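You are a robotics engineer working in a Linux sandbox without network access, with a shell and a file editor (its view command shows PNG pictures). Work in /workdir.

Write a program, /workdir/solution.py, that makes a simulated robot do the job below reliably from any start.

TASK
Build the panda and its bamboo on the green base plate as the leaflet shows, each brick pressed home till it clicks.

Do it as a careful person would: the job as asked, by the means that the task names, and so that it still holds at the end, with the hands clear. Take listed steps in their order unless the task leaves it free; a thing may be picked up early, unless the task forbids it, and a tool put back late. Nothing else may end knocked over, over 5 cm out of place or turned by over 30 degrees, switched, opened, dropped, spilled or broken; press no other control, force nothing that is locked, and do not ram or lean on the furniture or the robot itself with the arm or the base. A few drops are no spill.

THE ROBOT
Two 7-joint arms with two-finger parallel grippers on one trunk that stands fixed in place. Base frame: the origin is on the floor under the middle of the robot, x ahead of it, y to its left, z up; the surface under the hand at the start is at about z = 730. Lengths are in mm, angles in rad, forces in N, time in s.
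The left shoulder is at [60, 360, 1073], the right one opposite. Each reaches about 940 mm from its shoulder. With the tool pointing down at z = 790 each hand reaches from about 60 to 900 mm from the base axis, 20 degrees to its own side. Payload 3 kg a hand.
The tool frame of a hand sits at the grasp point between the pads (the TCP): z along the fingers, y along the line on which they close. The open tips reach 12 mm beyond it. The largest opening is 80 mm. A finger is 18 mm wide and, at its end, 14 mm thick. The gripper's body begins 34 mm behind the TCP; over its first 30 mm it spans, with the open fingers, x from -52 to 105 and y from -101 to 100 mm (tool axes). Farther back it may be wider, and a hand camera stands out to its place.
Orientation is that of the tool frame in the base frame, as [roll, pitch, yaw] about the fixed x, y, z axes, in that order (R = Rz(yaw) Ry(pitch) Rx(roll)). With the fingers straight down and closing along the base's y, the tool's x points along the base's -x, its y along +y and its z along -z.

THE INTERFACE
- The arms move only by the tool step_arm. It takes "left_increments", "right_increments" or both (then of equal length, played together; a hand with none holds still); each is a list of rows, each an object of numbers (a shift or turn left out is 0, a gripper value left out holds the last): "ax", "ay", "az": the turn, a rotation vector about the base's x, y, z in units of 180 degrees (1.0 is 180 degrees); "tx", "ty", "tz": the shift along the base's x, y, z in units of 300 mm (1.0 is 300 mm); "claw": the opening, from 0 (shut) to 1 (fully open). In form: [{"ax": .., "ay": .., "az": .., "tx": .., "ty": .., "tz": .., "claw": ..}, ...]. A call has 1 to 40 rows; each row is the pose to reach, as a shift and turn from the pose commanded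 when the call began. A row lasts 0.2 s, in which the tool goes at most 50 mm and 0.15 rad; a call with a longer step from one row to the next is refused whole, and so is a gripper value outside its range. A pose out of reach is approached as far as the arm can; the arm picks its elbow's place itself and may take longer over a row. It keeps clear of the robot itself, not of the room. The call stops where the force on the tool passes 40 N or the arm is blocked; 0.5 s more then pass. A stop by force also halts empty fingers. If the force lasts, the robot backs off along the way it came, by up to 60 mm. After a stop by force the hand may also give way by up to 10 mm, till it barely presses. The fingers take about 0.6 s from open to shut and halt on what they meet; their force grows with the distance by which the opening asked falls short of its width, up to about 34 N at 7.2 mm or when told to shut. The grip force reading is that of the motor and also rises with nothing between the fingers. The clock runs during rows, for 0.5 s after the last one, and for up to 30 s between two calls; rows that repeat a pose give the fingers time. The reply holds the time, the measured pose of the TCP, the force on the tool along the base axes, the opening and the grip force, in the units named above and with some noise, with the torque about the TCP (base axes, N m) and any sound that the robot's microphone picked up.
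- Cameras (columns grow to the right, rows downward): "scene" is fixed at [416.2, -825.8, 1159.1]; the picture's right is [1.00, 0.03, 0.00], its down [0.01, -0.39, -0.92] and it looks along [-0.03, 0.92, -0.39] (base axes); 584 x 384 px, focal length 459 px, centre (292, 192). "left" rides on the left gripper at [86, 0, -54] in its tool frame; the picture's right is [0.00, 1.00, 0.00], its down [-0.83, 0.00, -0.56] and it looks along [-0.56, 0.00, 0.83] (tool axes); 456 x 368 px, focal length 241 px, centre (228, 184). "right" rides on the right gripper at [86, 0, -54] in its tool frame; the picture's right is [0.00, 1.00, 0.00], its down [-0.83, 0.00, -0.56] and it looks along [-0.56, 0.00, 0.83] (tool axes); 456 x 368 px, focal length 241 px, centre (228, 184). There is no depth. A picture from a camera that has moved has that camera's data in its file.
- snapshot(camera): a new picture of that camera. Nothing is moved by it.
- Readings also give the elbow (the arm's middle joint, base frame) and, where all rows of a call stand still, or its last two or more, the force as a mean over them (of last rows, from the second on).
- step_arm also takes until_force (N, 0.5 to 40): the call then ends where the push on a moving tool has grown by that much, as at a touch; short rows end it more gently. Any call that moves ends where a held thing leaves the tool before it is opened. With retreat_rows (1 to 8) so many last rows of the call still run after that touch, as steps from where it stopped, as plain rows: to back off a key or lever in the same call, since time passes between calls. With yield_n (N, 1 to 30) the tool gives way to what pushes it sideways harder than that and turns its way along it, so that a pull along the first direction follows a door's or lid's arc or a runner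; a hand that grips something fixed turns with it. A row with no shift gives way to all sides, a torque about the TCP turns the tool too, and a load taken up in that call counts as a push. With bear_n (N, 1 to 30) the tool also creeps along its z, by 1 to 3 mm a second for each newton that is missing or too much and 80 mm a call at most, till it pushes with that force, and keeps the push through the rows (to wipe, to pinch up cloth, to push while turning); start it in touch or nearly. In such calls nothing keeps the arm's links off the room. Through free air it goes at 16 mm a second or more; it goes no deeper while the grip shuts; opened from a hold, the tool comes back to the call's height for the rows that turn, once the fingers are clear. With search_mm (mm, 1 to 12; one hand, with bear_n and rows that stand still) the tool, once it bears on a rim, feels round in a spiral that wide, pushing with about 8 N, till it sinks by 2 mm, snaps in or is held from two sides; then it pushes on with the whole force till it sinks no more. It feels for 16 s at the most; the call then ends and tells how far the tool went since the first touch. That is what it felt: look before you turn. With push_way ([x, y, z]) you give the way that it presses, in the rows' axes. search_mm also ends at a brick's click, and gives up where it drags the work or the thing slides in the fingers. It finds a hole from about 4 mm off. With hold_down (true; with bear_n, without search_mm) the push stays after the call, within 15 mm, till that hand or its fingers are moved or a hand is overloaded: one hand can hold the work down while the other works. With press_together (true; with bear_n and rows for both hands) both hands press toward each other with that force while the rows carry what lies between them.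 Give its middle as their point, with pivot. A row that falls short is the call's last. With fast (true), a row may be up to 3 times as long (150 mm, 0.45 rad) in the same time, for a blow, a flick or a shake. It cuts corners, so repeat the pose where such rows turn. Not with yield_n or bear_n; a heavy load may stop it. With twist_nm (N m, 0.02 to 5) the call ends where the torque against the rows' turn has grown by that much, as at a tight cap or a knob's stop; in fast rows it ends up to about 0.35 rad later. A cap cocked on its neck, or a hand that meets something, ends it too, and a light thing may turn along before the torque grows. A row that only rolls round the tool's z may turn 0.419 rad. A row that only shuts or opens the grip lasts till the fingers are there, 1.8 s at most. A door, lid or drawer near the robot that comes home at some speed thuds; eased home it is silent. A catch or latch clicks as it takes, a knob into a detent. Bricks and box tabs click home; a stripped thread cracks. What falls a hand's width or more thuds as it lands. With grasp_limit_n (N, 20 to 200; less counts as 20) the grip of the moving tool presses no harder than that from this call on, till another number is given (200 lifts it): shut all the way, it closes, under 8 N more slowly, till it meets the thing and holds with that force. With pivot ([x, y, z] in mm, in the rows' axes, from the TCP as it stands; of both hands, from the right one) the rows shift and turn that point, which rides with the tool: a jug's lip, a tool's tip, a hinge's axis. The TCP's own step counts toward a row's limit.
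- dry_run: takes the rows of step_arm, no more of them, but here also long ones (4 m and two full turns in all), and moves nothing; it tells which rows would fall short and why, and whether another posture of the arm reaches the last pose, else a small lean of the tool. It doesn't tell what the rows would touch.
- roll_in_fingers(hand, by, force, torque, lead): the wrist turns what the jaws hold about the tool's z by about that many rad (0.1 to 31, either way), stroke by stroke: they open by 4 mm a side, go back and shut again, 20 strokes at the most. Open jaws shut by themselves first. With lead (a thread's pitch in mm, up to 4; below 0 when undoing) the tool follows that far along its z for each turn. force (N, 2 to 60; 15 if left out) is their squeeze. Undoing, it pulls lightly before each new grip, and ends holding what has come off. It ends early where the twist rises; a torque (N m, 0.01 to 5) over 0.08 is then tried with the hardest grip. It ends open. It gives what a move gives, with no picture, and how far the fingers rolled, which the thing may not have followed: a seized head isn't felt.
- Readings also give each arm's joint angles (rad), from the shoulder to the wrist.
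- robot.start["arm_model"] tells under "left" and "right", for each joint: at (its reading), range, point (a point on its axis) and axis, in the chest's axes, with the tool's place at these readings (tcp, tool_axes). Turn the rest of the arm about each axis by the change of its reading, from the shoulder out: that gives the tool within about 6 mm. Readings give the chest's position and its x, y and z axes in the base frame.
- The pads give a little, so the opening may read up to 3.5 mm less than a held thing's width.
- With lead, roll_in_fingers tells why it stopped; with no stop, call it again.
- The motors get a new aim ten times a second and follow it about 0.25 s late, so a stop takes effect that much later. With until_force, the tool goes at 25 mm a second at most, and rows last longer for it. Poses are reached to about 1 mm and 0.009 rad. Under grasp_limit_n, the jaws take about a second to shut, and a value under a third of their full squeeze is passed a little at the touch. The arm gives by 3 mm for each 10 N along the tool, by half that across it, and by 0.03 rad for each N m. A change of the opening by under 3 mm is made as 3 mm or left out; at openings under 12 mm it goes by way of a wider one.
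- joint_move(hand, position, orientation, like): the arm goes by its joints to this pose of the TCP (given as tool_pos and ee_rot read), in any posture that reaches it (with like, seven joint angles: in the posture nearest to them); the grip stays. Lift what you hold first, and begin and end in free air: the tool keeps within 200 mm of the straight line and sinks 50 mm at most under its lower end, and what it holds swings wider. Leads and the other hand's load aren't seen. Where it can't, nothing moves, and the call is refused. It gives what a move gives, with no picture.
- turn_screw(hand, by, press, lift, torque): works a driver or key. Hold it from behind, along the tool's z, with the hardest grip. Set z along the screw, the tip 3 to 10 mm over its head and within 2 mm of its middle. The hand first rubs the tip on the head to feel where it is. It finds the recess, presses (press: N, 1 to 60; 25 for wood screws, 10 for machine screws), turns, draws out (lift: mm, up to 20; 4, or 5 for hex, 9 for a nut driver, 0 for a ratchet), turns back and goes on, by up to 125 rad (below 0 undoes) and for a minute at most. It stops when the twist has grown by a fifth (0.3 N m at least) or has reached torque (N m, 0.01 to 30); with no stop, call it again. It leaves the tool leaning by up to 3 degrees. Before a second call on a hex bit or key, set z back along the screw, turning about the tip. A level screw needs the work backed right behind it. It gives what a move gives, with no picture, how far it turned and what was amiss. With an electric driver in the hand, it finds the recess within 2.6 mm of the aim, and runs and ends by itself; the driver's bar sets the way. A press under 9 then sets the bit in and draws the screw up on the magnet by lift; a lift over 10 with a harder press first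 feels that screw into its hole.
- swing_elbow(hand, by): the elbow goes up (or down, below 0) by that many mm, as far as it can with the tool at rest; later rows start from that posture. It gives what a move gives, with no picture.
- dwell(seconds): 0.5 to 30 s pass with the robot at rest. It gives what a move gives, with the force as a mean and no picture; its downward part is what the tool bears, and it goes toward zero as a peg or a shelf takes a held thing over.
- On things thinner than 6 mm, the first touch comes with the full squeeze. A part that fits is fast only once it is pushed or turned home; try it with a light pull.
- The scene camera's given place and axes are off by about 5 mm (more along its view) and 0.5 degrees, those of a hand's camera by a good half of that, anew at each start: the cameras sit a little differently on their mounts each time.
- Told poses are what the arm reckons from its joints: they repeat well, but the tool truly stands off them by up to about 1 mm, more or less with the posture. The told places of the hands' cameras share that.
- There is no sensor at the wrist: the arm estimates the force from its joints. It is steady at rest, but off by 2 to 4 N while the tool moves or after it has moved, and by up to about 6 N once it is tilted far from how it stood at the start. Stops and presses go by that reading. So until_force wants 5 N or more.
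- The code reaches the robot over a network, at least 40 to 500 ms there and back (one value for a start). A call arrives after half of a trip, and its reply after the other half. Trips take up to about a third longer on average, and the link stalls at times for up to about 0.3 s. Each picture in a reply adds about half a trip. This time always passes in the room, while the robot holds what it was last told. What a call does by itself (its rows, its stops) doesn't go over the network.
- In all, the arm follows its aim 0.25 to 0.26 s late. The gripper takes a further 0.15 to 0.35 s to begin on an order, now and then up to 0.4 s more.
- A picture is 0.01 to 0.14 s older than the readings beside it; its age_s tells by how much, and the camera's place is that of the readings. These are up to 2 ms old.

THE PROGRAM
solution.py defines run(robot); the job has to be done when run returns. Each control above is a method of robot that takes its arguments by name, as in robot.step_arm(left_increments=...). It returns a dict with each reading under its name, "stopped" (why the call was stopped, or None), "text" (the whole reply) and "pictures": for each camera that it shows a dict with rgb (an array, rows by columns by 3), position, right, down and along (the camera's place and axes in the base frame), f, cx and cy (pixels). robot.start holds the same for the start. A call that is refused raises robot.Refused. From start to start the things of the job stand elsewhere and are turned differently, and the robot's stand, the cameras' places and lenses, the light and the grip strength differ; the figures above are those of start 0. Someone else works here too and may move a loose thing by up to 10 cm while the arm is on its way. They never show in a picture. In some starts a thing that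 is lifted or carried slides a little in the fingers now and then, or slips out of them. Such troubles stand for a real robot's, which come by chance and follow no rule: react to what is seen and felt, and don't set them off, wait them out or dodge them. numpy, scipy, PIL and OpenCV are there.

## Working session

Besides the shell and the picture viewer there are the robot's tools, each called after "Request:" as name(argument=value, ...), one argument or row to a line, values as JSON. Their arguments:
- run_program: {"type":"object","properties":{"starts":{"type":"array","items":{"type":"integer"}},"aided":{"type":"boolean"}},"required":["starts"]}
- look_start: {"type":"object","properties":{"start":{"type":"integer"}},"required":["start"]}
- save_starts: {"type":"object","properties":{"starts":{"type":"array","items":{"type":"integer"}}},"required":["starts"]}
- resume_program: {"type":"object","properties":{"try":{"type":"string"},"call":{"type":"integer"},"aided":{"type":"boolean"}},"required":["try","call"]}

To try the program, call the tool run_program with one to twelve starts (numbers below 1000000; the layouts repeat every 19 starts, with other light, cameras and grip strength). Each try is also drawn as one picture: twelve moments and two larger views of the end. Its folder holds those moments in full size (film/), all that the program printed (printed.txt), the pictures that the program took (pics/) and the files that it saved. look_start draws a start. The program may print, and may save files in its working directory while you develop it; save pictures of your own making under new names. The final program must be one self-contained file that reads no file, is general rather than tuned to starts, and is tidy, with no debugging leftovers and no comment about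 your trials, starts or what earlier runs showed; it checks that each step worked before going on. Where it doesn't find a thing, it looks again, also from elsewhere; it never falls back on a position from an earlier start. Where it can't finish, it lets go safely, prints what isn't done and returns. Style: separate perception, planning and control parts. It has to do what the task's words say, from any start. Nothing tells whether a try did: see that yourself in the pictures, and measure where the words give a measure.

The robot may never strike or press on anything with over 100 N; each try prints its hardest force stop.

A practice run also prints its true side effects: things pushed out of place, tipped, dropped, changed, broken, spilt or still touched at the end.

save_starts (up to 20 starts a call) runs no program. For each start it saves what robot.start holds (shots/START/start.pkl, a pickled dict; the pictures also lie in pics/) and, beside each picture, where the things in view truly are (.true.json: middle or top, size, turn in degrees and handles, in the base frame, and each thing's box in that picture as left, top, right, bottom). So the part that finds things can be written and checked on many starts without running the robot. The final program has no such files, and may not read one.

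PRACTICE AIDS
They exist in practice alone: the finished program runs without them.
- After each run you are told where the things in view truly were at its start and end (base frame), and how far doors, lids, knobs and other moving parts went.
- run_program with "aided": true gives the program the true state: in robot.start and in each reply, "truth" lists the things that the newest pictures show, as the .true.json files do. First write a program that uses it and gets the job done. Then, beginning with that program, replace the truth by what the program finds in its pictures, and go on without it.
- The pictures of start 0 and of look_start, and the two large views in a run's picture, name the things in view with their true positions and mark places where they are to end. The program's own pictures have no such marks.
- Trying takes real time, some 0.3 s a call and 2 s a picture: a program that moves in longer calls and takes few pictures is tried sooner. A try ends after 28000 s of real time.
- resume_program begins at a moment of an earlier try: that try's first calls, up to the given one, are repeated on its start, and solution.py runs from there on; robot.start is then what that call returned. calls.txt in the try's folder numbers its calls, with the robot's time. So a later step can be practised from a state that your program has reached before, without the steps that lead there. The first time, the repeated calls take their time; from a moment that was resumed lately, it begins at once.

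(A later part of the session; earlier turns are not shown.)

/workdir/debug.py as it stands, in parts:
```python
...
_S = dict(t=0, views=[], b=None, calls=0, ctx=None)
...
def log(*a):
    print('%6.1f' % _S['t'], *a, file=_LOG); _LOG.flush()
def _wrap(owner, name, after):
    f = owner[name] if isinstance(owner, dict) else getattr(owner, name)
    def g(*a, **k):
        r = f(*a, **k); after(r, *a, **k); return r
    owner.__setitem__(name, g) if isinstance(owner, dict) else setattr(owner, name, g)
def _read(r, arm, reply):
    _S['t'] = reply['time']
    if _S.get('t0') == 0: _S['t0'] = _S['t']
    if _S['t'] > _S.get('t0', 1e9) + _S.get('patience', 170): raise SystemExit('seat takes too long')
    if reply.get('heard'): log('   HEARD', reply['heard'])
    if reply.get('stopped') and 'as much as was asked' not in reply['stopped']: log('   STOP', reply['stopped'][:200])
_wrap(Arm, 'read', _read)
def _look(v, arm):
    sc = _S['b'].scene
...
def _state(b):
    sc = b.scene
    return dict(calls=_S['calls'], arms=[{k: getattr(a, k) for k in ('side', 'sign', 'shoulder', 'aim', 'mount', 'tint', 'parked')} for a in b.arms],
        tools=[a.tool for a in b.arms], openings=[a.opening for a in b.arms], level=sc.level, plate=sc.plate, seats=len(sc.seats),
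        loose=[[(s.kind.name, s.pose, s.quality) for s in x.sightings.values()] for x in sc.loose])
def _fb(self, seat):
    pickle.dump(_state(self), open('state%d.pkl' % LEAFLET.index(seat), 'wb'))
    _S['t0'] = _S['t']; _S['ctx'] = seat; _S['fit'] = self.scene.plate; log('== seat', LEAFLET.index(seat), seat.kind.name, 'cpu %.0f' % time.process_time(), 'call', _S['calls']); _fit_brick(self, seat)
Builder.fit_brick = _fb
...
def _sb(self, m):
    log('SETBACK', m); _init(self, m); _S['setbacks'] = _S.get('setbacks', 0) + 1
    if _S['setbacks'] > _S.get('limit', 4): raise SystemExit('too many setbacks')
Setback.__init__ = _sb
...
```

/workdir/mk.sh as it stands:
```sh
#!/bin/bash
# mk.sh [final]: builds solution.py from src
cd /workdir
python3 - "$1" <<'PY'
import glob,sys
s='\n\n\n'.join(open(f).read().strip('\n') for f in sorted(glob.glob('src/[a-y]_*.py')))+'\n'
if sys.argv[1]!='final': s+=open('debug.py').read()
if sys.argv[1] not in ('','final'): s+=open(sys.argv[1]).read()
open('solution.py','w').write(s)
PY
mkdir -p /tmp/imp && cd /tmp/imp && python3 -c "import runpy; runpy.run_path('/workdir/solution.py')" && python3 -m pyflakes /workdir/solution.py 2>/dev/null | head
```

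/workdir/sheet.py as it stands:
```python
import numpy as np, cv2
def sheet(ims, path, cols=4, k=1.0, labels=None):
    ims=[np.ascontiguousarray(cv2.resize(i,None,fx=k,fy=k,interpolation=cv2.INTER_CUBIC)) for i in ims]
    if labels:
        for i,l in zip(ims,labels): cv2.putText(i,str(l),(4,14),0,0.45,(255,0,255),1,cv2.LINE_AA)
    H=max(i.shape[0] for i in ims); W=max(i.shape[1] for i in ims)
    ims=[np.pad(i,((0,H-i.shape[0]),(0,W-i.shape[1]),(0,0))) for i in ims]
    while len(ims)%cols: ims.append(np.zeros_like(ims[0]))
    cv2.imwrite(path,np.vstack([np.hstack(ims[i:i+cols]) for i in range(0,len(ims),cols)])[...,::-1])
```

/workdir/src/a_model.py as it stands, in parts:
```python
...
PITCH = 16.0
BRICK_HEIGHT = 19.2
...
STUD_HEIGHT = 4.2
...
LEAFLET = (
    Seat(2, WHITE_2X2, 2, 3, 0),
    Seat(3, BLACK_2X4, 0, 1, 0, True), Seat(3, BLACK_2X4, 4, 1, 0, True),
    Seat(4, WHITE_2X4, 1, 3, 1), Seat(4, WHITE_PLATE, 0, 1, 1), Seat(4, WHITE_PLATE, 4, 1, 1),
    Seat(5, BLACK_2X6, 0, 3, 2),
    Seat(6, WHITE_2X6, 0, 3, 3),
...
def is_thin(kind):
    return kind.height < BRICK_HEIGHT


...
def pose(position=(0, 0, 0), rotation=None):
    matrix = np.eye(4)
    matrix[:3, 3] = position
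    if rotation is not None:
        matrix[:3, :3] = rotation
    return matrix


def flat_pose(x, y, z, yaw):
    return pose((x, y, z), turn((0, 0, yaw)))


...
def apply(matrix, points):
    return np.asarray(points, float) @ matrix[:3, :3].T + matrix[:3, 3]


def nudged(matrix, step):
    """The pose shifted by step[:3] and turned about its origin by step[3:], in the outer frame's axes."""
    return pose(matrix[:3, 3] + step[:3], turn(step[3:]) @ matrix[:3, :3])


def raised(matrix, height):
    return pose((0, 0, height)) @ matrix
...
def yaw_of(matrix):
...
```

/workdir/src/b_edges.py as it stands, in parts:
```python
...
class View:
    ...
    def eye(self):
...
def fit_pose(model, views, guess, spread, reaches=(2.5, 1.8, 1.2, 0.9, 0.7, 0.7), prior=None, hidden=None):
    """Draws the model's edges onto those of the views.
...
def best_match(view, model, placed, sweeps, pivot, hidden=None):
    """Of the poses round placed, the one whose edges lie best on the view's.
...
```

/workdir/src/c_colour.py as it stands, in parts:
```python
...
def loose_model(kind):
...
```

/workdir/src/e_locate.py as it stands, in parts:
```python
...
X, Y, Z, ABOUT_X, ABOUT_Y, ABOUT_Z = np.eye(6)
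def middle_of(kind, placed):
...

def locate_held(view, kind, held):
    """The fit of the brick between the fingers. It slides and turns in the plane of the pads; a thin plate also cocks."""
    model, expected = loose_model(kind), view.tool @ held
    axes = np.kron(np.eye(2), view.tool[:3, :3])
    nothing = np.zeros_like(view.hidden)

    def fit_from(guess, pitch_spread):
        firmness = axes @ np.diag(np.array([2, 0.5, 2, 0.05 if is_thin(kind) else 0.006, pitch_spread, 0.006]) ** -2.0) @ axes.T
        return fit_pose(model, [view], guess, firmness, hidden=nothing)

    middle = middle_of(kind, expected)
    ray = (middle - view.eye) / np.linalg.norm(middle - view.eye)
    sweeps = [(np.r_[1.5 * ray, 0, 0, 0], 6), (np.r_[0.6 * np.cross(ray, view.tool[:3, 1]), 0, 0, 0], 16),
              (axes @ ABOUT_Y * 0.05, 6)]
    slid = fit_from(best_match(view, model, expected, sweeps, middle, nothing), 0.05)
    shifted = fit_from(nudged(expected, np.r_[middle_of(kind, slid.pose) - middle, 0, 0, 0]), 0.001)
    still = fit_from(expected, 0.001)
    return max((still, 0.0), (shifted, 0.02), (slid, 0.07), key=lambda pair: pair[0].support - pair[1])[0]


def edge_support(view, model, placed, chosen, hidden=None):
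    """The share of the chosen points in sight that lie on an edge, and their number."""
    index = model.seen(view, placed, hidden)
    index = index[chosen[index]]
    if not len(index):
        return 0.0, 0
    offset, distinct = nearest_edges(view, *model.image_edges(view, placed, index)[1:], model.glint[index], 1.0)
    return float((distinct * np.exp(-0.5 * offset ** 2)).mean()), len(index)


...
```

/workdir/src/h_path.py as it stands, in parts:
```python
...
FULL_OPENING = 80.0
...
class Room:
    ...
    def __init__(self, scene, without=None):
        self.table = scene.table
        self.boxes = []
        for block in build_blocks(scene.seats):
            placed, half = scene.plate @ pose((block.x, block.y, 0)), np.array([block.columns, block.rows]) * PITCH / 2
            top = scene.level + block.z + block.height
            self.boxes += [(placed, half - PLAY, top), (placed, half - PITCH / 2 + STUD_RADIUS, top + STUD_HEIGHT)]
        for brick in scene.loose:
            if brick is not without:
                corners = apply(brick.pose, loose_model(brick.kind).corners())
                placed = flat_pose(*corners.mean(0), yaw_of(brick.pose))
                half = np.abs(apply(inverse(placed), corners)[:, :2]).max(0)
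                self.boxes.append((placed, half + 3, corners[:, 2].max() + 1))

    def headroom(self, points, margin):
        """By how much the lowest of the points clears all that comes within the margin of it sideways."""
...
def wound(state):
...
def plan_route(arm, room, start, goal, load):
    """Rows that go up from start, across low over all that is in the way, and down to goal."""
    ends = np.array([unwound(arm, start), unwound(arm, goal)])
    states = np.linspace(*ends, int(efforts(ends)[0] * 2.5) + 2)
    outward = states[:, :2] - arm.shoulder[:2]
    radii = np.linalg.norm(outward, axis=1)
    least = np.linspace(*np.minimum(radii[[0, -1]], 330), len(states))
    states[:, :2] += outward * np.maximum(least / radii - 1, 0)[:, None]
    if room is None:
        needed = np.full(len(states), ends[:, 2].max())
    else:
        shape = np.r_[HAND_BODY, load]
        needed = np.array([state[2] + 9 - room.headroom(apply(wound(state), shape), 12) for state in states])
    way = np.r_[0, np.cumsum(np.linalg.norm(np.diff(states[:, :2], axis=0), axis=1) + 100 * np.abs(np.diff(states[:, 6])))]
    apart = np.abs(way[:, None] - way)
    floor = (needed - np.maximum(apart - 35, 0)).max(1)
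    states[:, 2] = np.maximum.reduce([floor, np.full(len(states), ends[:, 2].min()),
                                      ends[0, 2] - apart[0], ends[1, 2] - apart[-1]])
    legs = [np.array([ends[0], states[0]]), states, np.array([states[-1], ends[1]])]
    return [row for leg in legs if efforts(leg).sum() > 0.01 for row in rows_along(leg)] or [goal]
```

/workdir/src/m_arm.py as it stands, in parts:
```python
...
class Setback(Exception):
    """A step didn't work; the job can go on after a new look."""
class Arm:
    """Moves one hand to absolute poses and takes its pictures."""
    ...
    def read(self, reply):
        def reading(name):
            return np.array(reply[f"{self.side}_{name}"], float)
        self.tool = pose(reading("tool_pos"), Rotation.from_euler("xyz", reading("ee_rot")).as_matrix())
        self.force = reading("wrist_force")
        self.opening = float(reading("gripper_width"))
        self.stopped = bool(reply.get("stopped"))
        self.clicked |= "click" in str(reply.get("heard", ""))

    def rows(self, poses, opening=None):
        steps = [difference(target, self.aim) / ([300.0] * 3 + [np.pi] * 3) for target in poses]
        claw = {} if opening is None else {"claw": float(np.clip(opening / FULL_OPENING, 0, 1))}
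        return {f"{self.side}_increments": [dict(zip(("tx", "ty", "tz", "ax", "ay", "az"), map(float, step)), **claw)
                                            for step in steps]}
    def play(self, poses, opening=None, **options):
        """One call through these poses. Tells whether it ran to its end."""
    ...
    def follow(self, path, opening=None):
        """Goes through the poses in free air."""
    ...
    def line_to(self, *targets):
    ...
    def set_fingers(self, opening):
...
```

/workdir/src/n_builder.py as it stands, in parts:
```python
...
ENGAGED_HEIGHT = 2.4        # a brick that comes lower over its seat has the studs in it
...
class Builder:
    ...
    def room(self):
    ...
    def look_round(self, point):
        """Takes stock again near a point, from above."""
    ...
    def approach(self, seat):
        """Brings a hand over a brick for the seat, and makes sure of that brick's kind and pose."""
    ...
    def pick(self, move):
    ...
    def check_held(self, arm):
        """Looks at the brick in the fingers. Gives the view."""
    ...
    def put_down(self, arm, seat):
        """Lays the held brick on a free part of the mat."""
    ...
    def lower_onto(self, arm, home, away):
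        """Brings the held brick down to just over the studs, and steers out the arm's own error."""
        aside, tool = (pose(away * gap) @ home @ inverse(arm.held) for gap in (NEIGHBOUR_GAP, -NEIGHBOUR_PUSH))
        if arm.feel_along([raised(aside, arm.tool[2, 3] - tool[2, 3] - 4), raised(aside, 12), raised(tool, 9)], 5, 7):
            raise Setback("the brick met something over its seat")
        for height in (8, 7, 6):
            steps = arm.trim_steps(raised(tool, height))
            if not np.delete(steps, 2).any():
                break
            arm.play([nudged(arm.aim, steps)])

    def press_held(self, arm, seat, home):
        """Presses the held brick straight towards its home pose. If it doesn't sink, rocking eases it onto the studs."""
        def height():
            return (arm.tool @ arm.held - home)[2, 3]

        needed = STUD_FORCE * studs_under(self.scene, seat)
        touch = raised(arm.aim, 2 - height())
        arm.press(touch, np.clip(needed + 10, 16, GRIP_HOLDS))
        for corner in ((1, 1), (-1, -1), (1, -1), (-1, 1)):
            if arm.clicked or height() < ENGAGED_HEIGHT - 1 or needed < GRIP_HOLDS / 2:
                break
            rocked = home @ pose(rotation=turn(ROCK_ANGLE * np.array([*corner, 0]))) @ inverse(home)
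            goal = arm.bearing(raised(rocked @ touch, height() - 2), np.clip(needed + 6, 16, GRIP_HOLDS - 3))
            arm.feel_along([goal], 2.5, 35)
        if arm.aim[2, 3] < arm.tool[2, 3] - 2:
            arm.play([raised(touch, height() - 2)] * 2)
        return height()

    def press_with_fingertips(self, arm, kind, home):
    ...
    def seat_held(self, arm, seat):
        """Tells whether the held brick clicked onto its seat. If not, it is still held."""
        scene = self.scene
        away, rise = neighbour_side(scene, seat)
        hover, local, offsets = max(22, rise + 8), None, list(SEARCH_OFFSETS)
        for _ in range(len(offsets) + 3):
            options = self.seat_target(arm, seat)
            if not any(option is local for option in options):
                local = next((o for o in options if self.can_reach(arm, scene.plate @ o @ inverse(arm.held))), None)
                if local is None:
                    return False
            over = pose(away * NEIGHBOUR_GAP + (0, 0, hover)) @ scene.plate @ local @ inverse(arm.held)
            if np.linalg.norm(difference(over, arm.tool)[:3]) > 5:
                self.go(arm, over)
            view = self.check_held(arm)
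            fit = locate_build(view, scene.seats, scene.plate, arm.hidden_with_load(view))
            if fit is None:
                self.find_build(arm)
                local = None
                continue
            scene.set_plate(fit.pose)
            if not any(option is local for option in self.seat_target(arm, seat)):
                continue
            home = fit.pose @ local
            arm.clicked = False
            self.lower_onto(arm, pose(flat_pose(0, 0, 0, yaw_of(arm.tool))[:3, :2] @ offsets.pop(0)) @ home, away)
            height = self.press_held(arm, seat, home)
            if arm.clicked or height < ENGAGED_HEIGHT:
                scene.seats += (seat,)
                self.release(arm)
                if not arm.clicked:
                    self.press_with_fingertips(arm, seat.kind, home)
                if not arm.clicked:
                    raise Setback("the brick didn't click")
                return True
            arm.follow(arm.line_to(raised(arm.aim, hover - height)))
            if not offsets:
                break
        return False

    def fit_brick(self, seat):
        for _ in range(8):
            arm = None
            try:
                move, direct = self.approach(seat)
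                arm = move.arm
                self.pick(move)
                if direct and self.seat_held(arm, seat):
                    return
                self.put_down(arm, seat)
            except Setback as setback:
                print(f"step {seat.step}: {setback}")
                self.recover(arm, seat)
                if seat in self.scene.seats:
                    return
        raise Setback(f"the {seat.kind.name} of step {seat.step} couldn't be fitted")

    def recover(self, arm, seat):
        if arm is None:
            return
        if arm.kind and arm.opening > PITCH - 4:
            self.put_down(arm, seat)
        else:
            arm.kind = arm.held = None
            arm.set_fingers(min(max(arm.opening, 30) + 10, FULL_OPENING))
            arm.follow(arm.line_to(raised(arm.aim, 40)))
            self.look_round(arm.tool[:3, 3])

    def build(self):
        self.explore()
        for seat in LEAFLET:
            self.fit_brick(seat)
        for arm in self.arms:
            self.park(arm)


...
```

View /workdir/runs/021_start0/film.png

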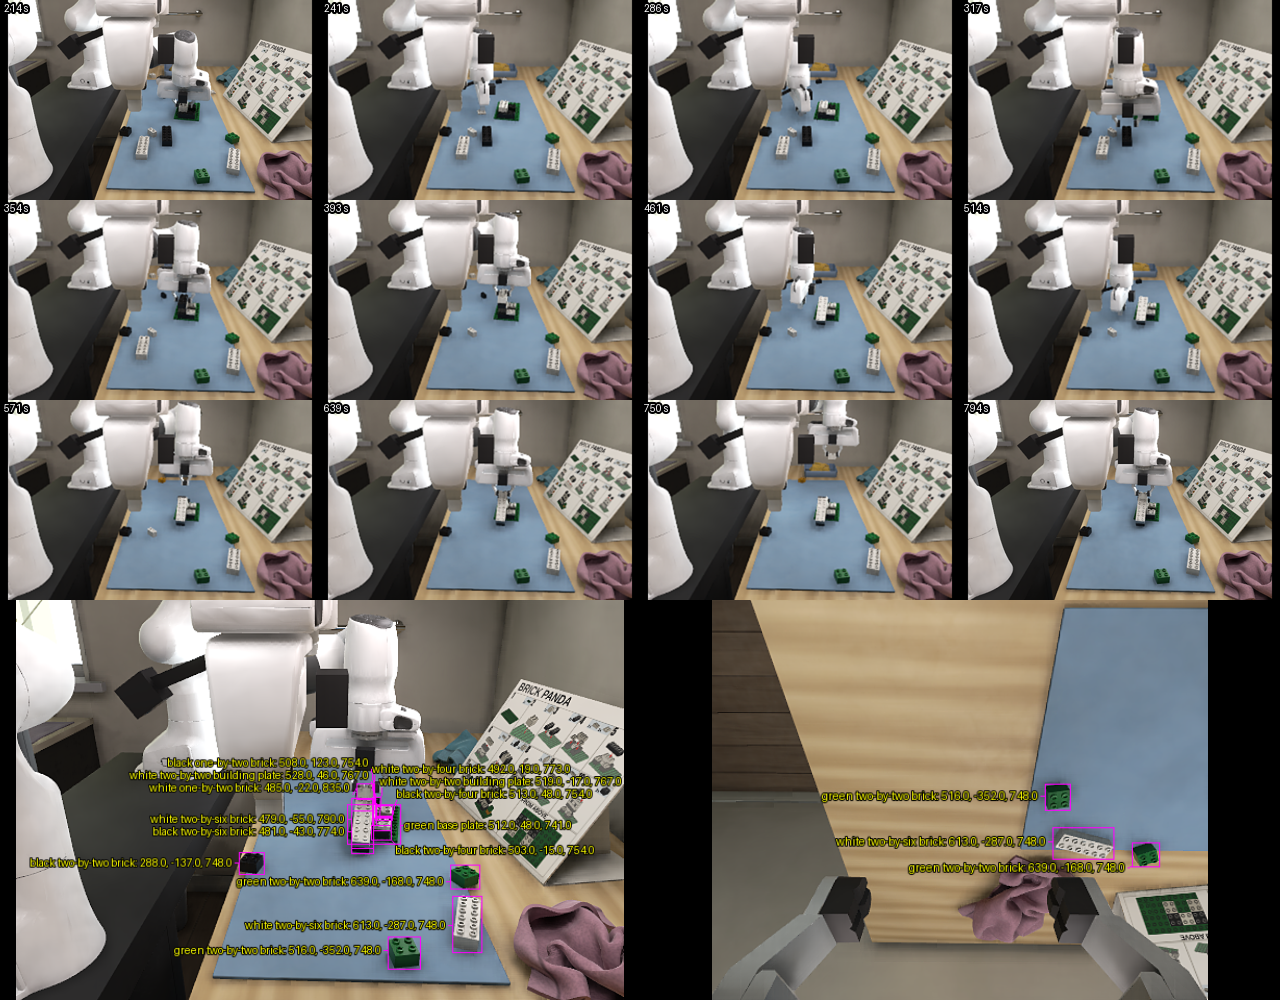

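```bash
cd /workdir; ls runs runs/020* runs/021*; head -5 runs/021*/calls.txt; sed -n '320,332p' runs/021*/calls.txt; echo; sed -n '320,332p' runs/020*/calls.txt; grep "== seat" runs/020*/log.txt
```

```text
runs:
002_start0
003_start0
004_start0
005_start1
006_start11
007_start0
007_start11
008_start12
008_start2
008_start6
008_start7
008_start9
009_start0
010_start0
011_start0
012_start0
013_start0
014_start0
015_start0
016_start0
017_start0
018_start0
019_start0
020_start0
021_start0

runs/020_start0:
calls.txt
film
film.png
log.txt
pics
printed.txt
solution.py
state10.pkl
state4.pkl
state5.pkl
state6.pkl
state7.pkl
state8.pkl
state9.pkl
table.pkl
views.pkl

runs/021_start0:
calls.txt
film
film.png
log.txt
pics
printed.txt
solution.py
state10.pkl
state11.pkl
table.pkl
views.pkl
1 2.9 s step_arm
2 5.8 s step_arm
3 6.2 s snapshot
4 8.6 s step_arm
5 9.0 s snapshot
320 523.2 s step_arm
321 523.5 s dry_run
322 527.6 s step_arm
323 527.8 s snapshot
324 530.0 s step_arm
325 533.4 s step_arm
326 535.1 s step_arm
327 536.1 s step_arm
328 536.5 s dry_run
329 539.5 s step_arm
330 539.9 s dry_run
331 541.1 s step_arm
332 541.4 s snapshot

320 525.8 s step_arm
321 526.1 s dry_run
322 530.1 s step_arm
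323 530.4 s snapshot
324 532.5 s step_arm
325 536.1 s step_arm
326 537.8 s step_arm
327 538.8 s step_arm
328 539.1 s dry_run
329 542.1 s step_arm
330 542.4 s snapshot
331 545.5 s step_arm
332 546.8 s step_arm
   0.0 == seat 4 white 2x2 plate cpu 1 call 128
 265.2 == seat 5 white 2x2 plate cpu 3 call 159
 313.1 == seat 6 black 2x6 brick cpu 5 call 188
 373.1 == seat 7 white 2x6 brick cpu 7 call 224
 420.6 == seat 8 white 2x2 brick cpu 8 call 252
 444.7 == seat 9 black 1x2 brick cpu 10 call 266
 538.8 == seat 10 black 1x2 brick cpu 13 call 327
```

```bash
cd /workdir; nproc; free -g | head -2; for d in runs/008* runs/007*; do echo $d $(stat -c '%y' $d/calls.txt | cut -c12-19) $(ls -t --full-time $d/pics | awk 'NR==2{print $7}' | cut -c1-8) $(ls -tr --full-time $d/pics | awk 'NR==2{print $7}' | cut -c1-8) $(tail -1 $d/calls.txt); done; ./lg 020 9 | head -90; cat dev.py
```

```text
2
               total        used        free      shared  buff/cache   available
Mem:               3           0           3           0           0           3
runs/008_start12 00:00:00 00:00:00 00:00:00 26 42.9 s snapshot
runs/008_start2 00:00:00 00:00:00 00:00:00 26 39.1 s snapshot
runs/008_start6 00:00:00 00:00:00 00:00:00 26 38.2 s snapshot
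runs/008_start7 00:00:00 00:00:00 00:00:00 26 39.0 s snapshot
runs/008_start9 00:00:00 00:00:00 00:00:00 26 47.3 s snapshot
runs/007_start0 00:00:00 00:00:00 00:00:00 26 42.3 s snapshot
runs/007_start11 00:00:00 00:00:00 00:00:00 26 43.7 s snapshot
 444.7 == seat 9 black 1x2 cpu 10 call 266
 444.7 move left black 1x2 direct [409.6 198.8 755.5] w 32.0 lean 0
 447.5 #20 identify black 1x2 -> 0.62 [412 199 736] [-0.2 -1.3 -0 -0.1 -0 -10 ]
 450.8 feel 7 free
 455.9 #21 held 0.62 [-1.1 0.1 0.5 0.4 -0 -0.6]
 455.9 #21 build 0.66 [0.5 -0.1 0.5 -0.2 2.4 -0.7]
 457.6 #22 held 0.63 [-0.3 0 0.1 0.7 0 -1.1]
 462.1 #23 held 0.57 [0.4 0 -0.6 0.6 0 -0.9]
 466.1 feel 5 touch
 468.9 move left black 1x2 direct [409 31.1 755.6] w 32.0 lean 0
 471.1 #24 identify black 1x2 -> 0.78 [405.9 32.1 735.9] [-0.2 0.3 -0.2 -0 -0.2 10.5]
 474.5 feel 7 free
 480.2 #25 held 0.74 [-0.9 0.1 -0.5 0.6 -30.1 -0.9]
 480.2 #25 build 0.68 [-0.3 -0.2 0.4 1.5 2.9 0.4]
 482.9 feel 7 touch rel [-1.8 -0.1 17.7] [0.3 1 3.5]
 482.9 SETBACK the met something over its seat
 483.9 #26 held 0.75 [-0.1 -0 0 0.3 -0 -0.9]
 488.3 #27 held 0.67 [-0.1 0 1.7 0.1 -0 -0.2]
 492.2 feel 5 touch
 494.8 move left black 1x2 direct [409 29.8 755.6] w 32.0 lean 0
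 496.6 #28 identify black 1x2 -> 0.75 [404.8 30.9 736 ] [-1.3 0.4 -0.1 -0.1 -0.2 17.7]
 499.9 feel 7 free
 506.1 #29 held 0.68 [-1.2 0.2 -0.3 1.1 28.4 -1.4]
 506.1 #29 build 0.66 [-0.2 0 0.2 -0 3.3 -0.1]
 507.7 #30 held 0.68 [0.1 0 -0.1 0.9 0 -1.3]
 512.2 #31 held 0.58 [0 -0.1 0.1 0.3 -0 -0.7]
 516.1 feel 5 touch
 518.5 move left black 1x2 direct [408.6 31.8 755.6] w 32.0 lean 0
 520.5 #32 identify black 1x2 -> 0.76 [404.6 33.1 736 ] [-1.1 0.6 -0.1 -0 -0.1 -1.2]
 523.9 feel 7 free
 530.1 #33 held 0.66 [-0.9 0.2 0.3 0.1 0 0.4]
 530.1 #33 build 0.66 [0.1 -0 0.8 0 2.9 -1.6]
 532.5 feel 7 free rel [-0.2 0.1 9.4] [2.1 1.5 1.9]
 536.1 feel 16.0 touch rel [-0.6 0.4 -1.1] [2.1 -0.7 1.9]
 538.8 == seat 10 black 1x2 cpu 13 call 327
 538.8 move left black 1x2 direct [489.1 413.5 755.7] w 32.0 lean 0
 542.1 #34 identify black 1x2 -> 0.77 [492 409.6 736 ] [1.1 -1.5 -0.2 -0.2 -0.1 -21.5]
 545.5 feel 7 free
 550.3 #35 held 0.70 [-0.8 0.2 2.2 0.7 37.1 -0.8]
 550.3 #35 build 0.68 [-0.3 1.5 0.4 -0 0.4 -6 ]
 553.0 feel 7 free rel [0.8 0.5 8.4] [-4 -2.3 2.1]
 554.0 lower_onto [0.6 0 0.4] rel [-0.2 -0.1 8.3] [-4 -2.3 2.1]
 556.7 feel 16.0 touch rel [0.1 -0.7 3 ] [-2 4.9 2.3]
 558.1 feel 35 free rel [-0.1 -0.5 3 ] [-13 -11.3 0.8]
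 559.1 feel 35 free rel [-0.3 -0.5 2.9] [20 17.8 0.2]
 560.1 feel 35 free rel [-0.5 -0.3 2.9] [-13 12.9 1.5]
 561.1 feel 35 free rel [-0.6 -0.5 2.8] [24 -13.3 1.3]
 562.2 press_held [-0.8 -0.6 0.4] rel [-1.7 0.7 3.6] [5 -4.3 -3.1]
 563.2 #36 held 0.71 [0 0 -0 0.4 0 -0.7]
 563.2 #36 build 0.65 [-0.4 -0.5 -0.1 0.1 2 1.8]
 566.0 feel 7 free rel [-0.5 1 8.2] [3 -4.8 -4.2]
 567.0 lower_onto [0.3 -0.2 1.2] rel [-0.1 -0.1 8.3] [5 -4.8 -4.2]
 569.8 feel 16.0 touch rel [-0.5 -0.5 3.2] [8 -2.8 -4.1]
 571.1 feel 35 free rel [-0.1 -0.3 3.2] [-18 -18.7 -2.4]
 572.1 feel 35 free rel [-0.1 -0.4 3.3] [15 16.4 3.9]
 573.0 feel 35 free rel [-0 -0.6 3.5] [-18 18.4 -0.6]
 574.0 feel 35 free rel [-0 -0.5 3 ] [19 -16.8 -3 ]
 575.2 press_held [0.1 -0.2 0.5] rel [0.8 -0.6 3.9] [-3 -4.8 -2.2]
 576.2 #37 held 0.70 [0 -0 -0 0.3 0 -0.4]
 576.2 #37 build 0.68 [0.4 0.5 -0.3 -0.6 3.4 0.6]
 579.0 feel 7 free rel [0.7 0.9 8.8] [-3 -5.1 -2.3]
 580.0 lower_onto [0.6 0.3 0.2] rel [-0.5 -0.4 7.8] [-3 -5.1 -2.3]
 582.6 feel 16.0 touch rel [-0.5 -0.6 3.5] [-3 -5.1 -2.3]
 584.0 feel 35 free rel [-0.8 -1.3 3.5] [-13 -15.1 5.5]
 585.0 feel 35 free rel [-0.8 -0.8 3.4] [22 7.1 5.3]
 586.0 feel 35 free rel [-0.9 -1.2 3.5] [-11 9.1 3.1]
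 587.0 feel 35 free rel [-0.8 -1.5 3.1] [17 -17.1 1.9]
 588.2 press_held [-0.7 -0.4 1.3] rel [-0.6 -1.4 3.3] [-2 -3.1 2.7]
 589.2 #38 held 0.70 [-0 -0 0 0.1 0 -0.1]
 589.2 #38 build 0.68 [0.3 -0.7 0.1 -1.1 4.3 -0.1]
 592.0 feel 7 free rel [0.3 -0.2 9 ] [-2 -3.3 3 ]
 594.9 feel 16.0 touch rel [0.1 -0.5 3.1] [1 -3.3 1 ]
 596.3 feel 35 free rel [-0 -0.3 3 ] [-11 -16.3 2.7]
 597.2 feel 35 free rel [0.3 0.2 3 ] [24 10.9 3.8]
 598.2 feel 35 free rel [0.2 -0.4 3.2] [-11 15.9 1.5]
 599.2 feel 35 free rel [0.2 -0.4 2.7] [22 -10.3 1.5]
 600.4 press_held [0.7 0 3.7] rel [0 0.2 3 ] [5 -7.3 -1.2]
 601.4 #39 held 0.70 [-0.1 -0 0 0.4 -0 -0.6]
 601.4 #39 build 0.68 [0.1 0.4 0 -0.4 3.8 -1.1]
 604.1 feel 7 free rel [0.2 0.1 8.3] [3 -7.7 0.5]
 606.9 feel 16.0 touch rel [-0.5 -0.2 3 ] [3 -5.7 -0.4]
 608.3 feel 35 free rel [-0 0.1 3 ] [-16 -12.7 0.5]
 609.3 feel 35 free rel [0.1 0.2 3.1] [22 18.5 0.9]
 610.2 feel 35 free rel [0.2 0.3 3.2] [-16 9.5 0 ]
 611.3 feel 35 free rel [0 0.1 2.8] [24 -10.7 -2.8]
 612.5 press_held [-0.2 -0.3 0.6] rel [1 0.7 3.5] [-4 -5.7 4.6]
 613.5 #40 held 0.70 [-0 -0 0 0.3 -0 -0.5]
 613.5 #40 build 0.67 [0.2 -0.2 0.1 -0.6 3.3 1.2]
 616.2 feel 7 free rel [0.6 0.6 8.7] [-4 -4 4]
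 617.1 lower_onto [0.3 -0.3 0.9] rel [-0.4 0.6 7.7] [-4 -4 6]
import glob, pickle, time
exec(''.join(open(f).read() for f in sorted(glob.glob('/workdir/src/[a-y]_*.py'))))
from sheet import sheet
np.set_printoptions(precision=2,suppress=True,linewidth=170)
def told_camera(p):
    M=np.stack([p['right'],p['down'],p['along']],1); U,_,V=np.linalg.svd(M)
    return pose(p['position'],U@V)
def draw(view, items, k=4, crop=None, pad=12):
    im=cv2.resize(view.rgb,None,fx=k,fy=k,interpolation=cv2.INTER_CUBIC)
    allp=[]
    for it in items:
        m,T=it[:2]; idx=m.seen(view,T,it[2] if len(it)>2 else None)
        px=view.project(apply(T,m.points[idx])); allp.append(px)
        for q,g in zip((px+0.5)*k-0.5,m.group[idx]):
            cv2.circle(im,(int(q[0]*16),int(q[1]*16)),16,[(255,0,0),(255,255,0),(255,0,255),(0,255,255)][g],-1,cv2.LINE_AA,4)
    if crop is True:
        a=np.concatenate(allp); lo=np.maximum(a.min(0)-pad,0).astype(int)*k; hi=(a.max(0)+pad).astype(int)*k
        return im[lo[1]:hi[1],lo[0]:hi[0]]
    if crop: return im[crop[1]*k:crop[3]*k,crop[0]*k:crop[2]*k]
    return im
def kind_of(name):
    n=name.replace('two','2').replace('-by-','x').replace('four','4').replace('six','6').replace('one','1').replace('building ','')
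    return next((k for k in globals().values() if isinstance(k,Kind) and k.name==n),ORANGE_2X2)
def truth_pose(t):
    k=kind_of(t['name']); return flat_pose(t['centre'][0],t['centre'][1],t['centre'][2]-(k.height+4.2)/2-0.3,np.radians(t['yaw']))
KINDS=[k for k in list(globals().values()) if isinstance(k,Kind)]
def make_view(p,mount=None,grow=8):
    v=View(p,p['tool'],inverse(p['tool'])@told_camera(p) if mount is None else mount)
    for h in finger_hulls(p['opening']): v.hidden|=v.outline(apply(p['tool'],h),grow)
    return v
def paint(maps):
    C=dict(mat=(0,0,160),wood=(110,80,30),green=(0,255,0),orange=(255,140,0),white=(255,255,255),black=(255,0,255))
    return np.clip(sum(maps[k][...,None]*np.array(c) for k,c in C.items()),0,255).astype(np.uint8)
def load_views(run):
    out=[]
    with open(glob.glob(f'/workdir/runs/{run}*/views.pkl')[0],'rb') as f:
        while True:
            try: out.append(pickle.load(f))
            except EOFError: break
    return out
def view_of(d):
    v=View(dict(rgb=cv2.imdecode(d['png'],1),f=d['f'],cx=d['cx'],cy=d['cy']),d['tool'],d['mount'])
    for h in finger_hulls(d['opening']): v.hidden|=v.outline(apply(d['tool'],h),3)
    v.d=d; v.kind=d['kind'] and next(k for k in KINDS if k.name==d['kind']); v.held=d['held']
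    return v
def load_table(run):
    t=TableMap.__new__(TableMap); t.__dict__=pickle.load(open(glob.glob(f'/workdir/runs/{run}*/table.pkl')[0],'rb'))
    t.places = t.ORIGIN + t.CELL * np.dstack(np.mgrid[:t.SHAPE[0], :t.SHAPE[1]]); return t
```

```bash
cd /workdir
grep -h "left the tool" runs/*/log.txt | head -3; python3 - <<'E'
import glob,json
for d in sorted(glob.glob('shots/*'),key=lambda s:int(s.split('/')[1])):
    f=glob.glob(d+'/**/*scene*.true.json',recursive=True)
    t=json.load(open(f[0])); t=t if isinstance(t,list) else t.get('things',t)
    p=[x for x in t if 'base plate' in x['name']]
    print(d.split('/')[1], p and (p[0]['centre'],p[0]['yaw']), end='; ')
E
```

```text
 645.7    STOP stopped in row 13 (left hand): the held thing left the tool; the commanded pose is now the measured one
1431.6    STOP stopped in row 13 (left hand): the held thing left the tool; the commanded pose is now the measured one
0 ([515.0, 54.0, 741.0], 80.0); 1 ([483.0, 117.0, 741.0], -82.0); 2 ([526.0, 31.0, 741.0], -93.0); 3 ([484.0, -49.0, 741.0], 157.0); 4 ([554.0, -77.0, 741.0], 103.0); 5 ([432.0, 101.0, 741.0], 91.0); 6 ([662.0, 30.0, 741.0], 179.0); 7 ([580.0, -132.0, 741.0], -90.0); 8 ([438.0, -213.0, 741.0], -176.0); 9 ([409.0, -72.0, 741.0], -105.0); 10 ([480.0, -123.0, 741.0], 1.0); 11 ([405.0, 86.0, 741.0], 91.0); 12 ([471.0, -137.0, 741.0], -167.0); 13 ([515.0, 146.0, 741.0], 70.0); 14 ([600.0, -48.0, 741.0], -80.0); 15 ([417.0, 97.0, 741.0], -116.0); 16 ([505.0, 87.0, 741.0], 91.0); 17 ([574.0, 140.0, 741.0], 43.0); 18 ([397.0, 105.0, 741.0], 151.0); 
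```

```bash
cd /workdir; cp -r src /tmp/src_021; python3 - <<'E'
import re
def sub(path, old, new):
    s=open(path).read(); assert s.count(old)==1,(path,old,s.count(old)); open(path,'w').write(s.replace(old,new))

# held fit: depth along the ray is weakly seen, so the pick's estimate holds unless the picture clearly says otherwise
s=open('src/e_locate.py').read()
a=s.index('def locate_held'); b=s.index('def edge_support')
s=s[:a]+'''def locate_held(view, kind, held):
    """The fit of the brick between the fingers. It may slide and turn in the plane of the pads; a thin plate also cocks.

    One picture hardly tells its distance, so it counts as only sunk or risen unless another pose fits clearly better.
    """
    model, expected = loose_model(kind), view.tool @ held
    axes = np.kron(np.eye(2), flat_pose(0, 0, 0, yaw_of(view.tool))[:3, :3])
    nothing = np.zeros_like(view.hidden)

    def fit_from(guess, sideways, pitch):
        spread = np.array([sideways, 0.5, 2, 0.05 if is_thin(kind) else 0.006, pitch, 0.006])
        return fit_pose(model, [view], guess, axes @ np.diag(spread ** -2.0) @ axes.T, hidden=nothing)

    middle = middle_of(kind, expected)
    ray = (middle - view.eye) / np.linalg.norm(middle - view.eye)
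    sweeps = [(np.r_[1.5 * ray, 0, 0, 0], 6), (np.r_[0.6 * np.cross(ray, view.tool[:3, 1]), 0, 0, 0], 16),
              (axes @ ABOUT_Y * 0.05, 6)]
    turned = fit_from(best_match(view, model, expected, sweeps, middle, nothing), 2, 0.05)
    shifted = fit_from(nudged(expected, np.r_[middle_of(kind, turned.pose) - middle, 0, 0, 0]), 2, 0.001)
    sunk = fit_from(best_match(view, model, expected, [(0.5 * Z, 20)], middle, nothing), 0.1, 0.001)
    still = fit_from(expected, 0.1, 0.001)
    return max((still, 0.0), (sunk, 0.02), (shifted, 0.08), (turned, 0.12), key=lambda pair: pair[0].support - pair[1])[0]


'''+s[b:]
open('src/e_locate.py','w').write(s)

sub('src/h_path.py','''        needed = np.array([state[2] + 9 - room.headroom(apply(wound(state), shape), 12) for state in states])
''','''        shapes = [apply(wound(state), shape) for state in states]
        needed = states[:, 2] + [max(9 - room.headroom(points, 12), room.cruising_level - points[:, 2].min()) for points in shapes]
''')
sub('src/h_path.py','''        self.boxes = []
''','''        self.cruising_level = scene.level + BRICK_HEIGHT + STUD_HEIGHT + 3    # clears bricks that aren't known of
        self.boxes = []
''')

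sub('src/m_arm.py','''        self.clicked |= "click" in str(reply.get("heard", ""))
''','''        self.clicked |= "click" in str(reply.get("heard", ""))
        if "left the tool" in str(reply.get("stopped")):
            self.kind = self.held = None
            self.aim = self.tool
            raise Setback("the brick slipped out of the fingers")
''')

s=open('src/n_builder.py').read()
a=s.index('    def fit_brick'); b=s.index('    def build(')
s=s[:a]+'''    def fit_brick(self, seat):
        upset = False
        for _ in range(10):
            try:
                if upset:
                    self.recover(seat)
                    upset = False
                if seat in self.scene.seats:
                    return
                move, direct = self.approach(seat)
                self.pick(move)
                if not (direct and self.seat_held(move.arm, seat)):
                    self.put_down(move.arm, seat)
            except Setback as setback:
                print(f"step {seat.step}: {setback}")
                upset = True
        raise Setback(f"the {seat.kind.name} of step {seat.step} couldn't be fitted")

    def recover(self, seat):
        for arm in self.arms:
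            if arm.kind and arm.opening > PITCH - 4:
                self.put_down(arm, seat)
            elif not arm.parked:
                arm.kind = arm.held = None
                arm.set_fingers(min(max(arm.opening, 30) + 10, FULL_OPENING))
                arm.follow(arm.line_to(raised(arm.aim, 40)))
                self.look_round(arm.tool[:3, 3])

'''+s[b:]
open('src/n_builder.py','w').write(s)
sub('src/n_builder.py','''            height = self.press_held(arm, seat, home)
            if arm.clicked or height < ENGAGED_HEIGHT:
''','''            self.press_held(arm, seat, home)
            if not arm.clicked:
                self.check_held(arm)
            height = (arm.tool @ arm.held - home)[2, 3]
            if height < -3:
                raise Setback("the brick found nothing under its seat")
            if arm.clicked or height < ENGAGED_HEIGHT:
''')
sub('src/n_builder.py','''            arm.play([raised(touch, height() - 2)] * 2)
        return height()
''','''            arm.play([raised(touch, height() - 2)] * 2)
''')
sub('src/n_builder.py','''            self.lower_onto(arm, pose(flat_pose(0, 0, 0, yaw_of(arm.tool))[:3, :2] @ offsets.pop(0)) @ home, away)
            self.press_held(arm, seat, home)
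''','''            if self.lower_onto(arm, pose(flat_pose(0, 0, 0, yaw_of(arm.tool))[:3, :2] @ offsets.pop(0)) @ home, away):
                self.press_held(arm, seat, home)
''')
sub('src/n_builder.py','''            raise Setback("the brick met something over its seat")
''','''            return False
''')
sub('src/n_builder.py','''            arm.play([nudged(arm.aim, steps)])

''','''            arm.play([nudged(arm.aim, steps)])
        return True

''')
sub('src/n_builder.py','''and steers out the arm's own error."""''','''and steers out the arm's own error.

        Tells whether the way down was free.
        """''')

sub('debug.py',"'cpu %.0f' % time.process_time(),","'cpu %.0f' % time.process_time(), time.strftime('%H:%M:%S'),")
sub('debug.py',"def _read(r, arm, reply):\n","def _read(arm, reply):\n")
sub('debug.py',"_wrap(Arm, 'read', _read)\n","_read0 = Arm.read\nArm.read = lambda a, r: (_read(a, r), _read0(a, r))[1]\n")
sub('debug.py',"    pickle.dump(_state(self), open('state%d.pkl' % LEAFLET.index(seat), 'wb'))\n","    pickle.dump(_state(self), open('state%d.pkl' % LEAFLET.index(seat), 'wb')); _S['setbacks'] = 0\n")
sub('debug.py',"_S.get('limit', 4)","_S.get('limit', 3)")
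E
cat > lg <<'E'
#!/bin/bash
# lg RUN_startN [from-seat] [to-seat] [width]: compact log
awk -v s="${2:--1}" -v e="${3:-99}" '/== seat/{if($4>=s)on=1; if($4>e)exit} s<0||on' /workdir/runs/$1*/log.txt | grep -v "fingers\|HEARD click" | sed 's/  */ /g; s/\[ /[/g; s/\. / /g; s/\.\]/]/g; s/ brick//; s/ F \[[^]]*\] w [0-9.]*//; s/ left \[[^]]*\]//' | cut -c1-${4:-170}
E
./mk.sh
```

```text
(no output)
```

Request:
run_program(
  starts=[1,2,3,4],
)

```text
start 1: the program crashed; ended at 71 s after 50 calls; force stops 0; side effects: none; picture: runs/022_start1/film.png
truly, at the start (base frame, mm): green base plate middle [483.0, 117.0, 741.0], turned -82.0 degrees; white two-by-two brick middle [560.0, 287.0, 748.0], turned -79.0 degrees; black two-by-four brick middle [651.0, 195.0, 748.0], turned 17.0 degrees; black two-by-four brick middle [404.0, -40.0, 748.0], turned 45.0 degrees; white two-by-two building plate middle [689.0, 73.0, 741.0], turned -130.0 degrees; white two-by-two building plate middle [351.0, 478.0, 740.0], turned 133.0 degrees; white two-by-four brick middle [660.0, 371.0, 748.0], turned -1.0 degrees; black two-by-six brick middle [556.0, -110.0, 748.0], turned 177.0 degrees; white two-by-six brick middle [481.0, -214.0, 748.0], turned 76.0 degrees; white two-by-two brick middle [509.0, -321.0, 748.0], turned -146.0 degrees; black one-by-two brick middle [355.0, 320.0, 748.0], turned 146.0 degrees; black one-by-two brick middle [390.0, 77.0, 748.0], turned 129.0 degrees; white one-by-two brick middle [339.0, -268.0, 748.0], turned 171.0 degrees; white one-by-two brick middle [380.0, 421.0, 748.0], turned -9.0 degrees; white two-by-six brick middle [648.0, -309.0, 748.0], turned -64.0 degrees; black two-by-two brick middle [610.0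, 71.0, 748.0], turned 86.0 degrees
truly, at the end (base frame, mm): green base plate middle [528.0, 68.0, 741.0], turned -82.0 degrees; white two-by-two brick middle [560.0, 287.0, 748.0], turned -79.0 degrees; black two-by-four brick middle [651.0, 195.0, 748.0], turned 17.0 degrees; black two-by-four brick middle [404.0, -40.0, 748.0], turned 45.0 degrees; white two-by-two building plate middle [689.0, 73.0, 741.0], turned -130.0 degrees; white two-by-two building plate middle [351.0, 478.0, 740.0], turned 133.0 degrees; white two-by-four brick middle [660.0, 371.0, 748.0], turned -1.0 degrees; black two-by-six brick middle [556.0, -110.0, 748.0], turned 177.0 degrees; white two-by-six brick middle [481.0, -214.0, 748.0], turned 76.0 degrees; white two-by-two brick middle [509.0, -321.0, 748.0], turned -146.0 degrees; black one-by-two brick middle [355.0, 320.0, 748.0], turned 145.0 degrees; black one-by-two brick middle [390.0, 77.0, 748.0], turned 129.0 degrees; white one-by-two brick middle [339.0, -268.0, 748.0], turned 171.0 degrees; white one-by-two brick middle [380.0, 421.0, 748.0], turned -9.0 degrees; white two-by-six brick middle [648.0, -309.0, 748.0], turned -64.0 degrees; black two-by-two brick middle [610.0, 71.0, 748.0], turned 86.0 degrees
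Traceback (most recent call last):
  File "solution.py", line 1741, in run
    Builder(robot).build()
    ~~~~~~~~~~~~~~~~~~~~^^
  File "solution.py", line 1733, in build
    self.explore()
    ~~~~~~~~~~~~^^
  File "solution.py", line 1755, in g
    r = f(*a, **k); after(r, *a, **k); return r
  File "solution.py", line 1422, in explore
    self.calibrate(arm)
    ~~~~~~~~~~~~~~^^^^^
  File "solution.py", line 1446, in calibrate
    raise Setback("the base plate isn't where it was seen")
<run_path>.Setback: the base plate isn't where it was seen

start 2: the program crashed; ended at 522 s after 340 calls; force stops 3, the hardest at 44 N; side effects: panda is still touched; picture: runs/022_start2/film.png
truly, at the start (base frame, mm): green base plate middle [526.0, 31.0, 741.0], turned -93.0 degrees; white two-by-two brick middle [600.0, 330.0, 748.0], turned -42.0 degrees; black two-by-four brick middle [397.0, 206.0, 748.0], turned 57.0 degrees; black two-by-four brick middle [672.0, 13.0, 748.0], turned -34.0 degrees; white two-by-two building plate middle [547.0, 198.0, 741.0], turned -107.0 degrees; white two-by-two building plate middle [420.0, 423.0, 741.0], turned -6.0 degrees; white two-by-four brick middle [661.0, 370.0, 748.0], turned 78.0 degrees; black two-by-six brick middle [418.0, -75.0, 748.0], turned 83.0 degrees; white two-by-six brick middle [456.0, -352.0, 748.0], turned 55.0 degrees; white two-by-two brick middle [545.0, -281.0, 748.0], turned 79.0 degrees; black one-by-two brick middle [461.0, 485.0, 742.0], turned -99.0 degrees; black one-by-two brick middle [651.0, 117.0, 748.0], turned 58.0 degrees; white one-by-two brick middle [581.0, -186.0, 748.0], turned 133.0 degrees; white one-by-two brick middle [478.0, 370.0, 748.0], turned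 161.0 degrees; white two-by-six brick middle [677.0, -386.0, 748.0], turned -7.0 degrees; black two-by-two brick middle [749.0, 19.0, 746.0], turned -73.0 degrees
truly, at the end (base frame, mm): green base plate middle [496.0, -137.0, 742.0], turned -162.0 degrees; black two-by-four brick middle [496.0, -137.0, 754.0], turned -72.0 degrees; black two-by-four brick middle [435.0, -157.0, 754.0], turned -72.0 degrees; white two-by-two building plate middle [440.0, -172.0, 767.0], turned -162.0 degrees; white two-by-two building plate middle [501.0, -152.0, 767.0], turned -72.0 degrees; black two-by-six brick middle [461.0, -131.0, 793.0], turned 18.0 degrees; white two-by-six brick middle [460.0, -131.0, 812.0], turned 18.0 degrees; white two-by-two brick middle [460.0, -131.0, 831.0], turned 18.0 degrees; black one-by-two brick middle [483.0, -123.0, 831.0], turned 108.0 degrees; black one-by-two brick middle [438.0, -138.0, 831.0], turned -72.0 degrees; white one-by-two brick middle [422.0, -143.0, 831.0], turned 108.0 degrees; white one-by-two brick middle [498.0, -118.0, 831.0], turned 108.0 degrees; white two-by-six brick middle [460.0, -130.0, 850.0], turned 18.0 degrees; black two-by-two brick middle [749.0, 19.0, 746.0], turned -73.0 degrees; black two-by-two brick middle [602.0, 251.0, 748.0], turned 83.0 degrees; green two-by-two brick middle [644.0, -229.0, 748.0], turned -56.0 degrees
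step 9: the base plate isn't to be found
step 9: the right hand was stopped on its way
step 9: the right hand was stopped on its way
too many setbacks

start 3: the program ran to its end; ended at 524 s after 367 calls; force stops 0; side effects: none; picture: runs/022_start3/film.png
truly, at the start (base frame, mm): green base plate middle [484.0, -49.0, 741.0], turned 157.0 degrees; white two-by-two brick middle [411.0, 344.0, 748.0], turned -122.0 degrees; black two-by-four brick middle [457.0, 182.0, 748.0], turned 73.0 degrees; black two-by-four brick middle [718.0, -171.0, 748.0], turned 10.0 degrees; white two-by-two building plate middle [691.0, 160.0, 741.0], turned -124.0 degrees; white two-by-two building plate middle [402.0, 419.0, 741.0], turned -40.0 degrees; white two-by-four brick middle [680.0, 395.0, 748.0], turned -40.0 degrees; white two-by-six brick middle [594.0, -395.0, 748.0], turned 106.0 degrees; white two-by-two brick middle [433.0, -369.0, 748.0], turned -88.0 degrees; black one-by-two brick middle [535.0, 315.0, 748.0], turned -98.0 degrees; black one-by-two brick middle [449.0, 65.0, 748.0], turned -90.0 degrees; white one-by-two brick middle [638.0, 56.0, 748.0], turned -107.0 degrees; white one-by-two brick middle [577.0, 310.0, 748.0], turned -124.0 degrees; white two-by-six brick middle [690.0, -383.0, 748.0], turned 117.0 degrees; black two-by-two brick middle [720.0, 26.0, 748.0], turned -57.0 degrees; black two-by-two brick middle [522.0, 437.0, 745.0], turned -55.0 degrees
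truly, at the end (base frame, mm): green base plate middle [469.0, -49.0, 741.0], turned 160.0 degrees; black two-by-four brick middle [469.0, -49.0, 754.0], turned 70.0 degrees; white two-by-two building plate middle [535.0, -56.0, 767.0], turned 160.0 degrees; white two-by-two building plate middle [475.0, -34.0, 767.0], turned -20.0 degrees; white two-by-four brick middle [494.0, -75.0, 773.0], turned -20.0 degrees; black two-by-six brick middle [494.0, -75.0, 793.0], turned 160.0 degrees; white two-by-six brick middle [494.0, -75.0, 812.0], turned 160.0 degrees; white two-by-six brick middle [494.0, -75.0, 853.0], turned 160.0 degrees; black two-by-two brick middle [524.0, -86.0, 872.0], turned -110.0 degrees; black two-by-two brick middle [464.0, -64.0, 872.0], turned -110.0 degrees; green two-by-two brick middle [415.0, -12.0, 754.0], turned 70.0 degrees; yellow two-by-two brick middle [415.0, -12.0, 773.0], turned -110.0 degrees; green two-by-two brick middle [415.0, -12.0, 792.0], turned -20.0 degrees; yellow sock middle [605.0, 544.0, 755.0], its own corners (two of the hem, then the upper outer ends) [[626.0, 573.0, 737.0], [597.0, 496.0, 738.0], [611.0, 497.0, 746.0], [549.0, 519.0, 752.0]], the middle of its top edge [602.0, 571.0, 762.0], 31% lying open; blue sock tray middle [610.0, 575.0, 750.0], turned 90.0 degrees; yellow sock middle [611.0, 622.0, 753.0], its own corners (two of the hem, then the upper outer ends) [[680.0, 625.0, 740.0], [587.0, 651.0, 756.0], [593.0, 615.0, 736.0], [588.0, 574.0, 738.0]], the middle of its top edge [644.0, 612.0, 767.0], 32% lying open

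start 4: the program crashed; ended at 649 s after 379 calls; force stops 0; side effects: none; picture: runs/022_start4/film.png
truly, at the start (base frame, mm): green base plate middle [554.0, -77.0, 741.0], turned 103.0 degrees; white two-by-two brick middle [579.0, 446.0, 742.0], turned 88.0 degrees; black two-by-four brick middle [489.0, 117.0, 748.0], turned 7.0 degrees; black two-by-four brick middle [705.0, 43.0, 748.0], turned -41.0 degrees; white two-by-two building plate middle [617.0, 206.0, 741.0], turned -114.0 degrees; white two-by-two building plate middle [522.0, 301.0, 741.0], turned -168.0 degrees; white two-by-four brick middle [744.0, 380.0, 747.0], turned -96.0 degrees; black two-by-six brick middle [710.0, -153.0, 748.0], turned 92.0 degrees; white two-by-six brick middle [417.0, -260.0, 748.0], turned -19.0 degrees; white two-by-two brick middle [583.0, -389.0, 748.0], turned -132.0 degrees; black one-by-two brick middle [415.0, 397.0, 748.0], turned -45.0 degrees; black one-by-two brick middle [608.0, 128.0, 748.0], turned -55.0 degrees; white one-by-two brick middle [669.0, -56.0, 748.0], turned 46.0 degrees; white one-by-two brick middle [401.0, 291.0, 748.0], turned -2.0 degrees; white two-by-six brick middle [691.0, -341.0, 748.0], turned -14.0 degrees; black two-by-two brick middle [387.0, -60.0, 748.0], turned 114.0 degrees
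truly, at the end (base frame, mm): green base plate middle [547.0, -77.0, 741.0], turned 102.0 degrees; white two-by-two brick middle [537.0, -111.0, 831.0], turned 12.0 degrees; black two-by-four brick middle [547.0, -77.0, 754.0], turned 12.0 degrees; black two-by-four brick middle [560.0, -139.0, 754.0], turned 12.0 degrees; white two-by-two building plate middle [576.0, -136.0, 767.0], turned -78.0 degrees; white two-by-four brick middle [538.0, -111.0, 773.0], turned -78.0 degrees; black two-by-six brick middle [538.0, -111.0, 792.0], turned 102.0 degrees; white two-by-six brick middle [538.0, -111.0, 812.0], turned -78.0 degrees; white two-by-two brick middle [538.0, -111.0, 754.0], turned -168.0 degrees; black one-by-two brick middle [441.0, 356.0, 744.0], turned -38.0 degrees; black one-by-two brick middle [543.0, -135.0, 831.0], turned -168.0 degrees; white one-by-two brick middle [669.0, -56.0, 748.0], turned 46.0 degrees; white one-by-two brick middle [401.0, 291.0, 748.0], turned -2.0 degrees; white two-by-six brick middle [691.0, -341.0, 748.0], turned -14.0 degrees; black two-by-two brick middle [387.0, -60.0, 748.0], turned 114.0 degrees; black two-by-two brick middle [627.0, 336.0, 748.0], turned 46.0 degrees
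step 4: the brick slipped out of the fingers
step 7: the brick slipped out of the fingers
step 7: no black 1x2 brick could be made out
seat takes too long
```

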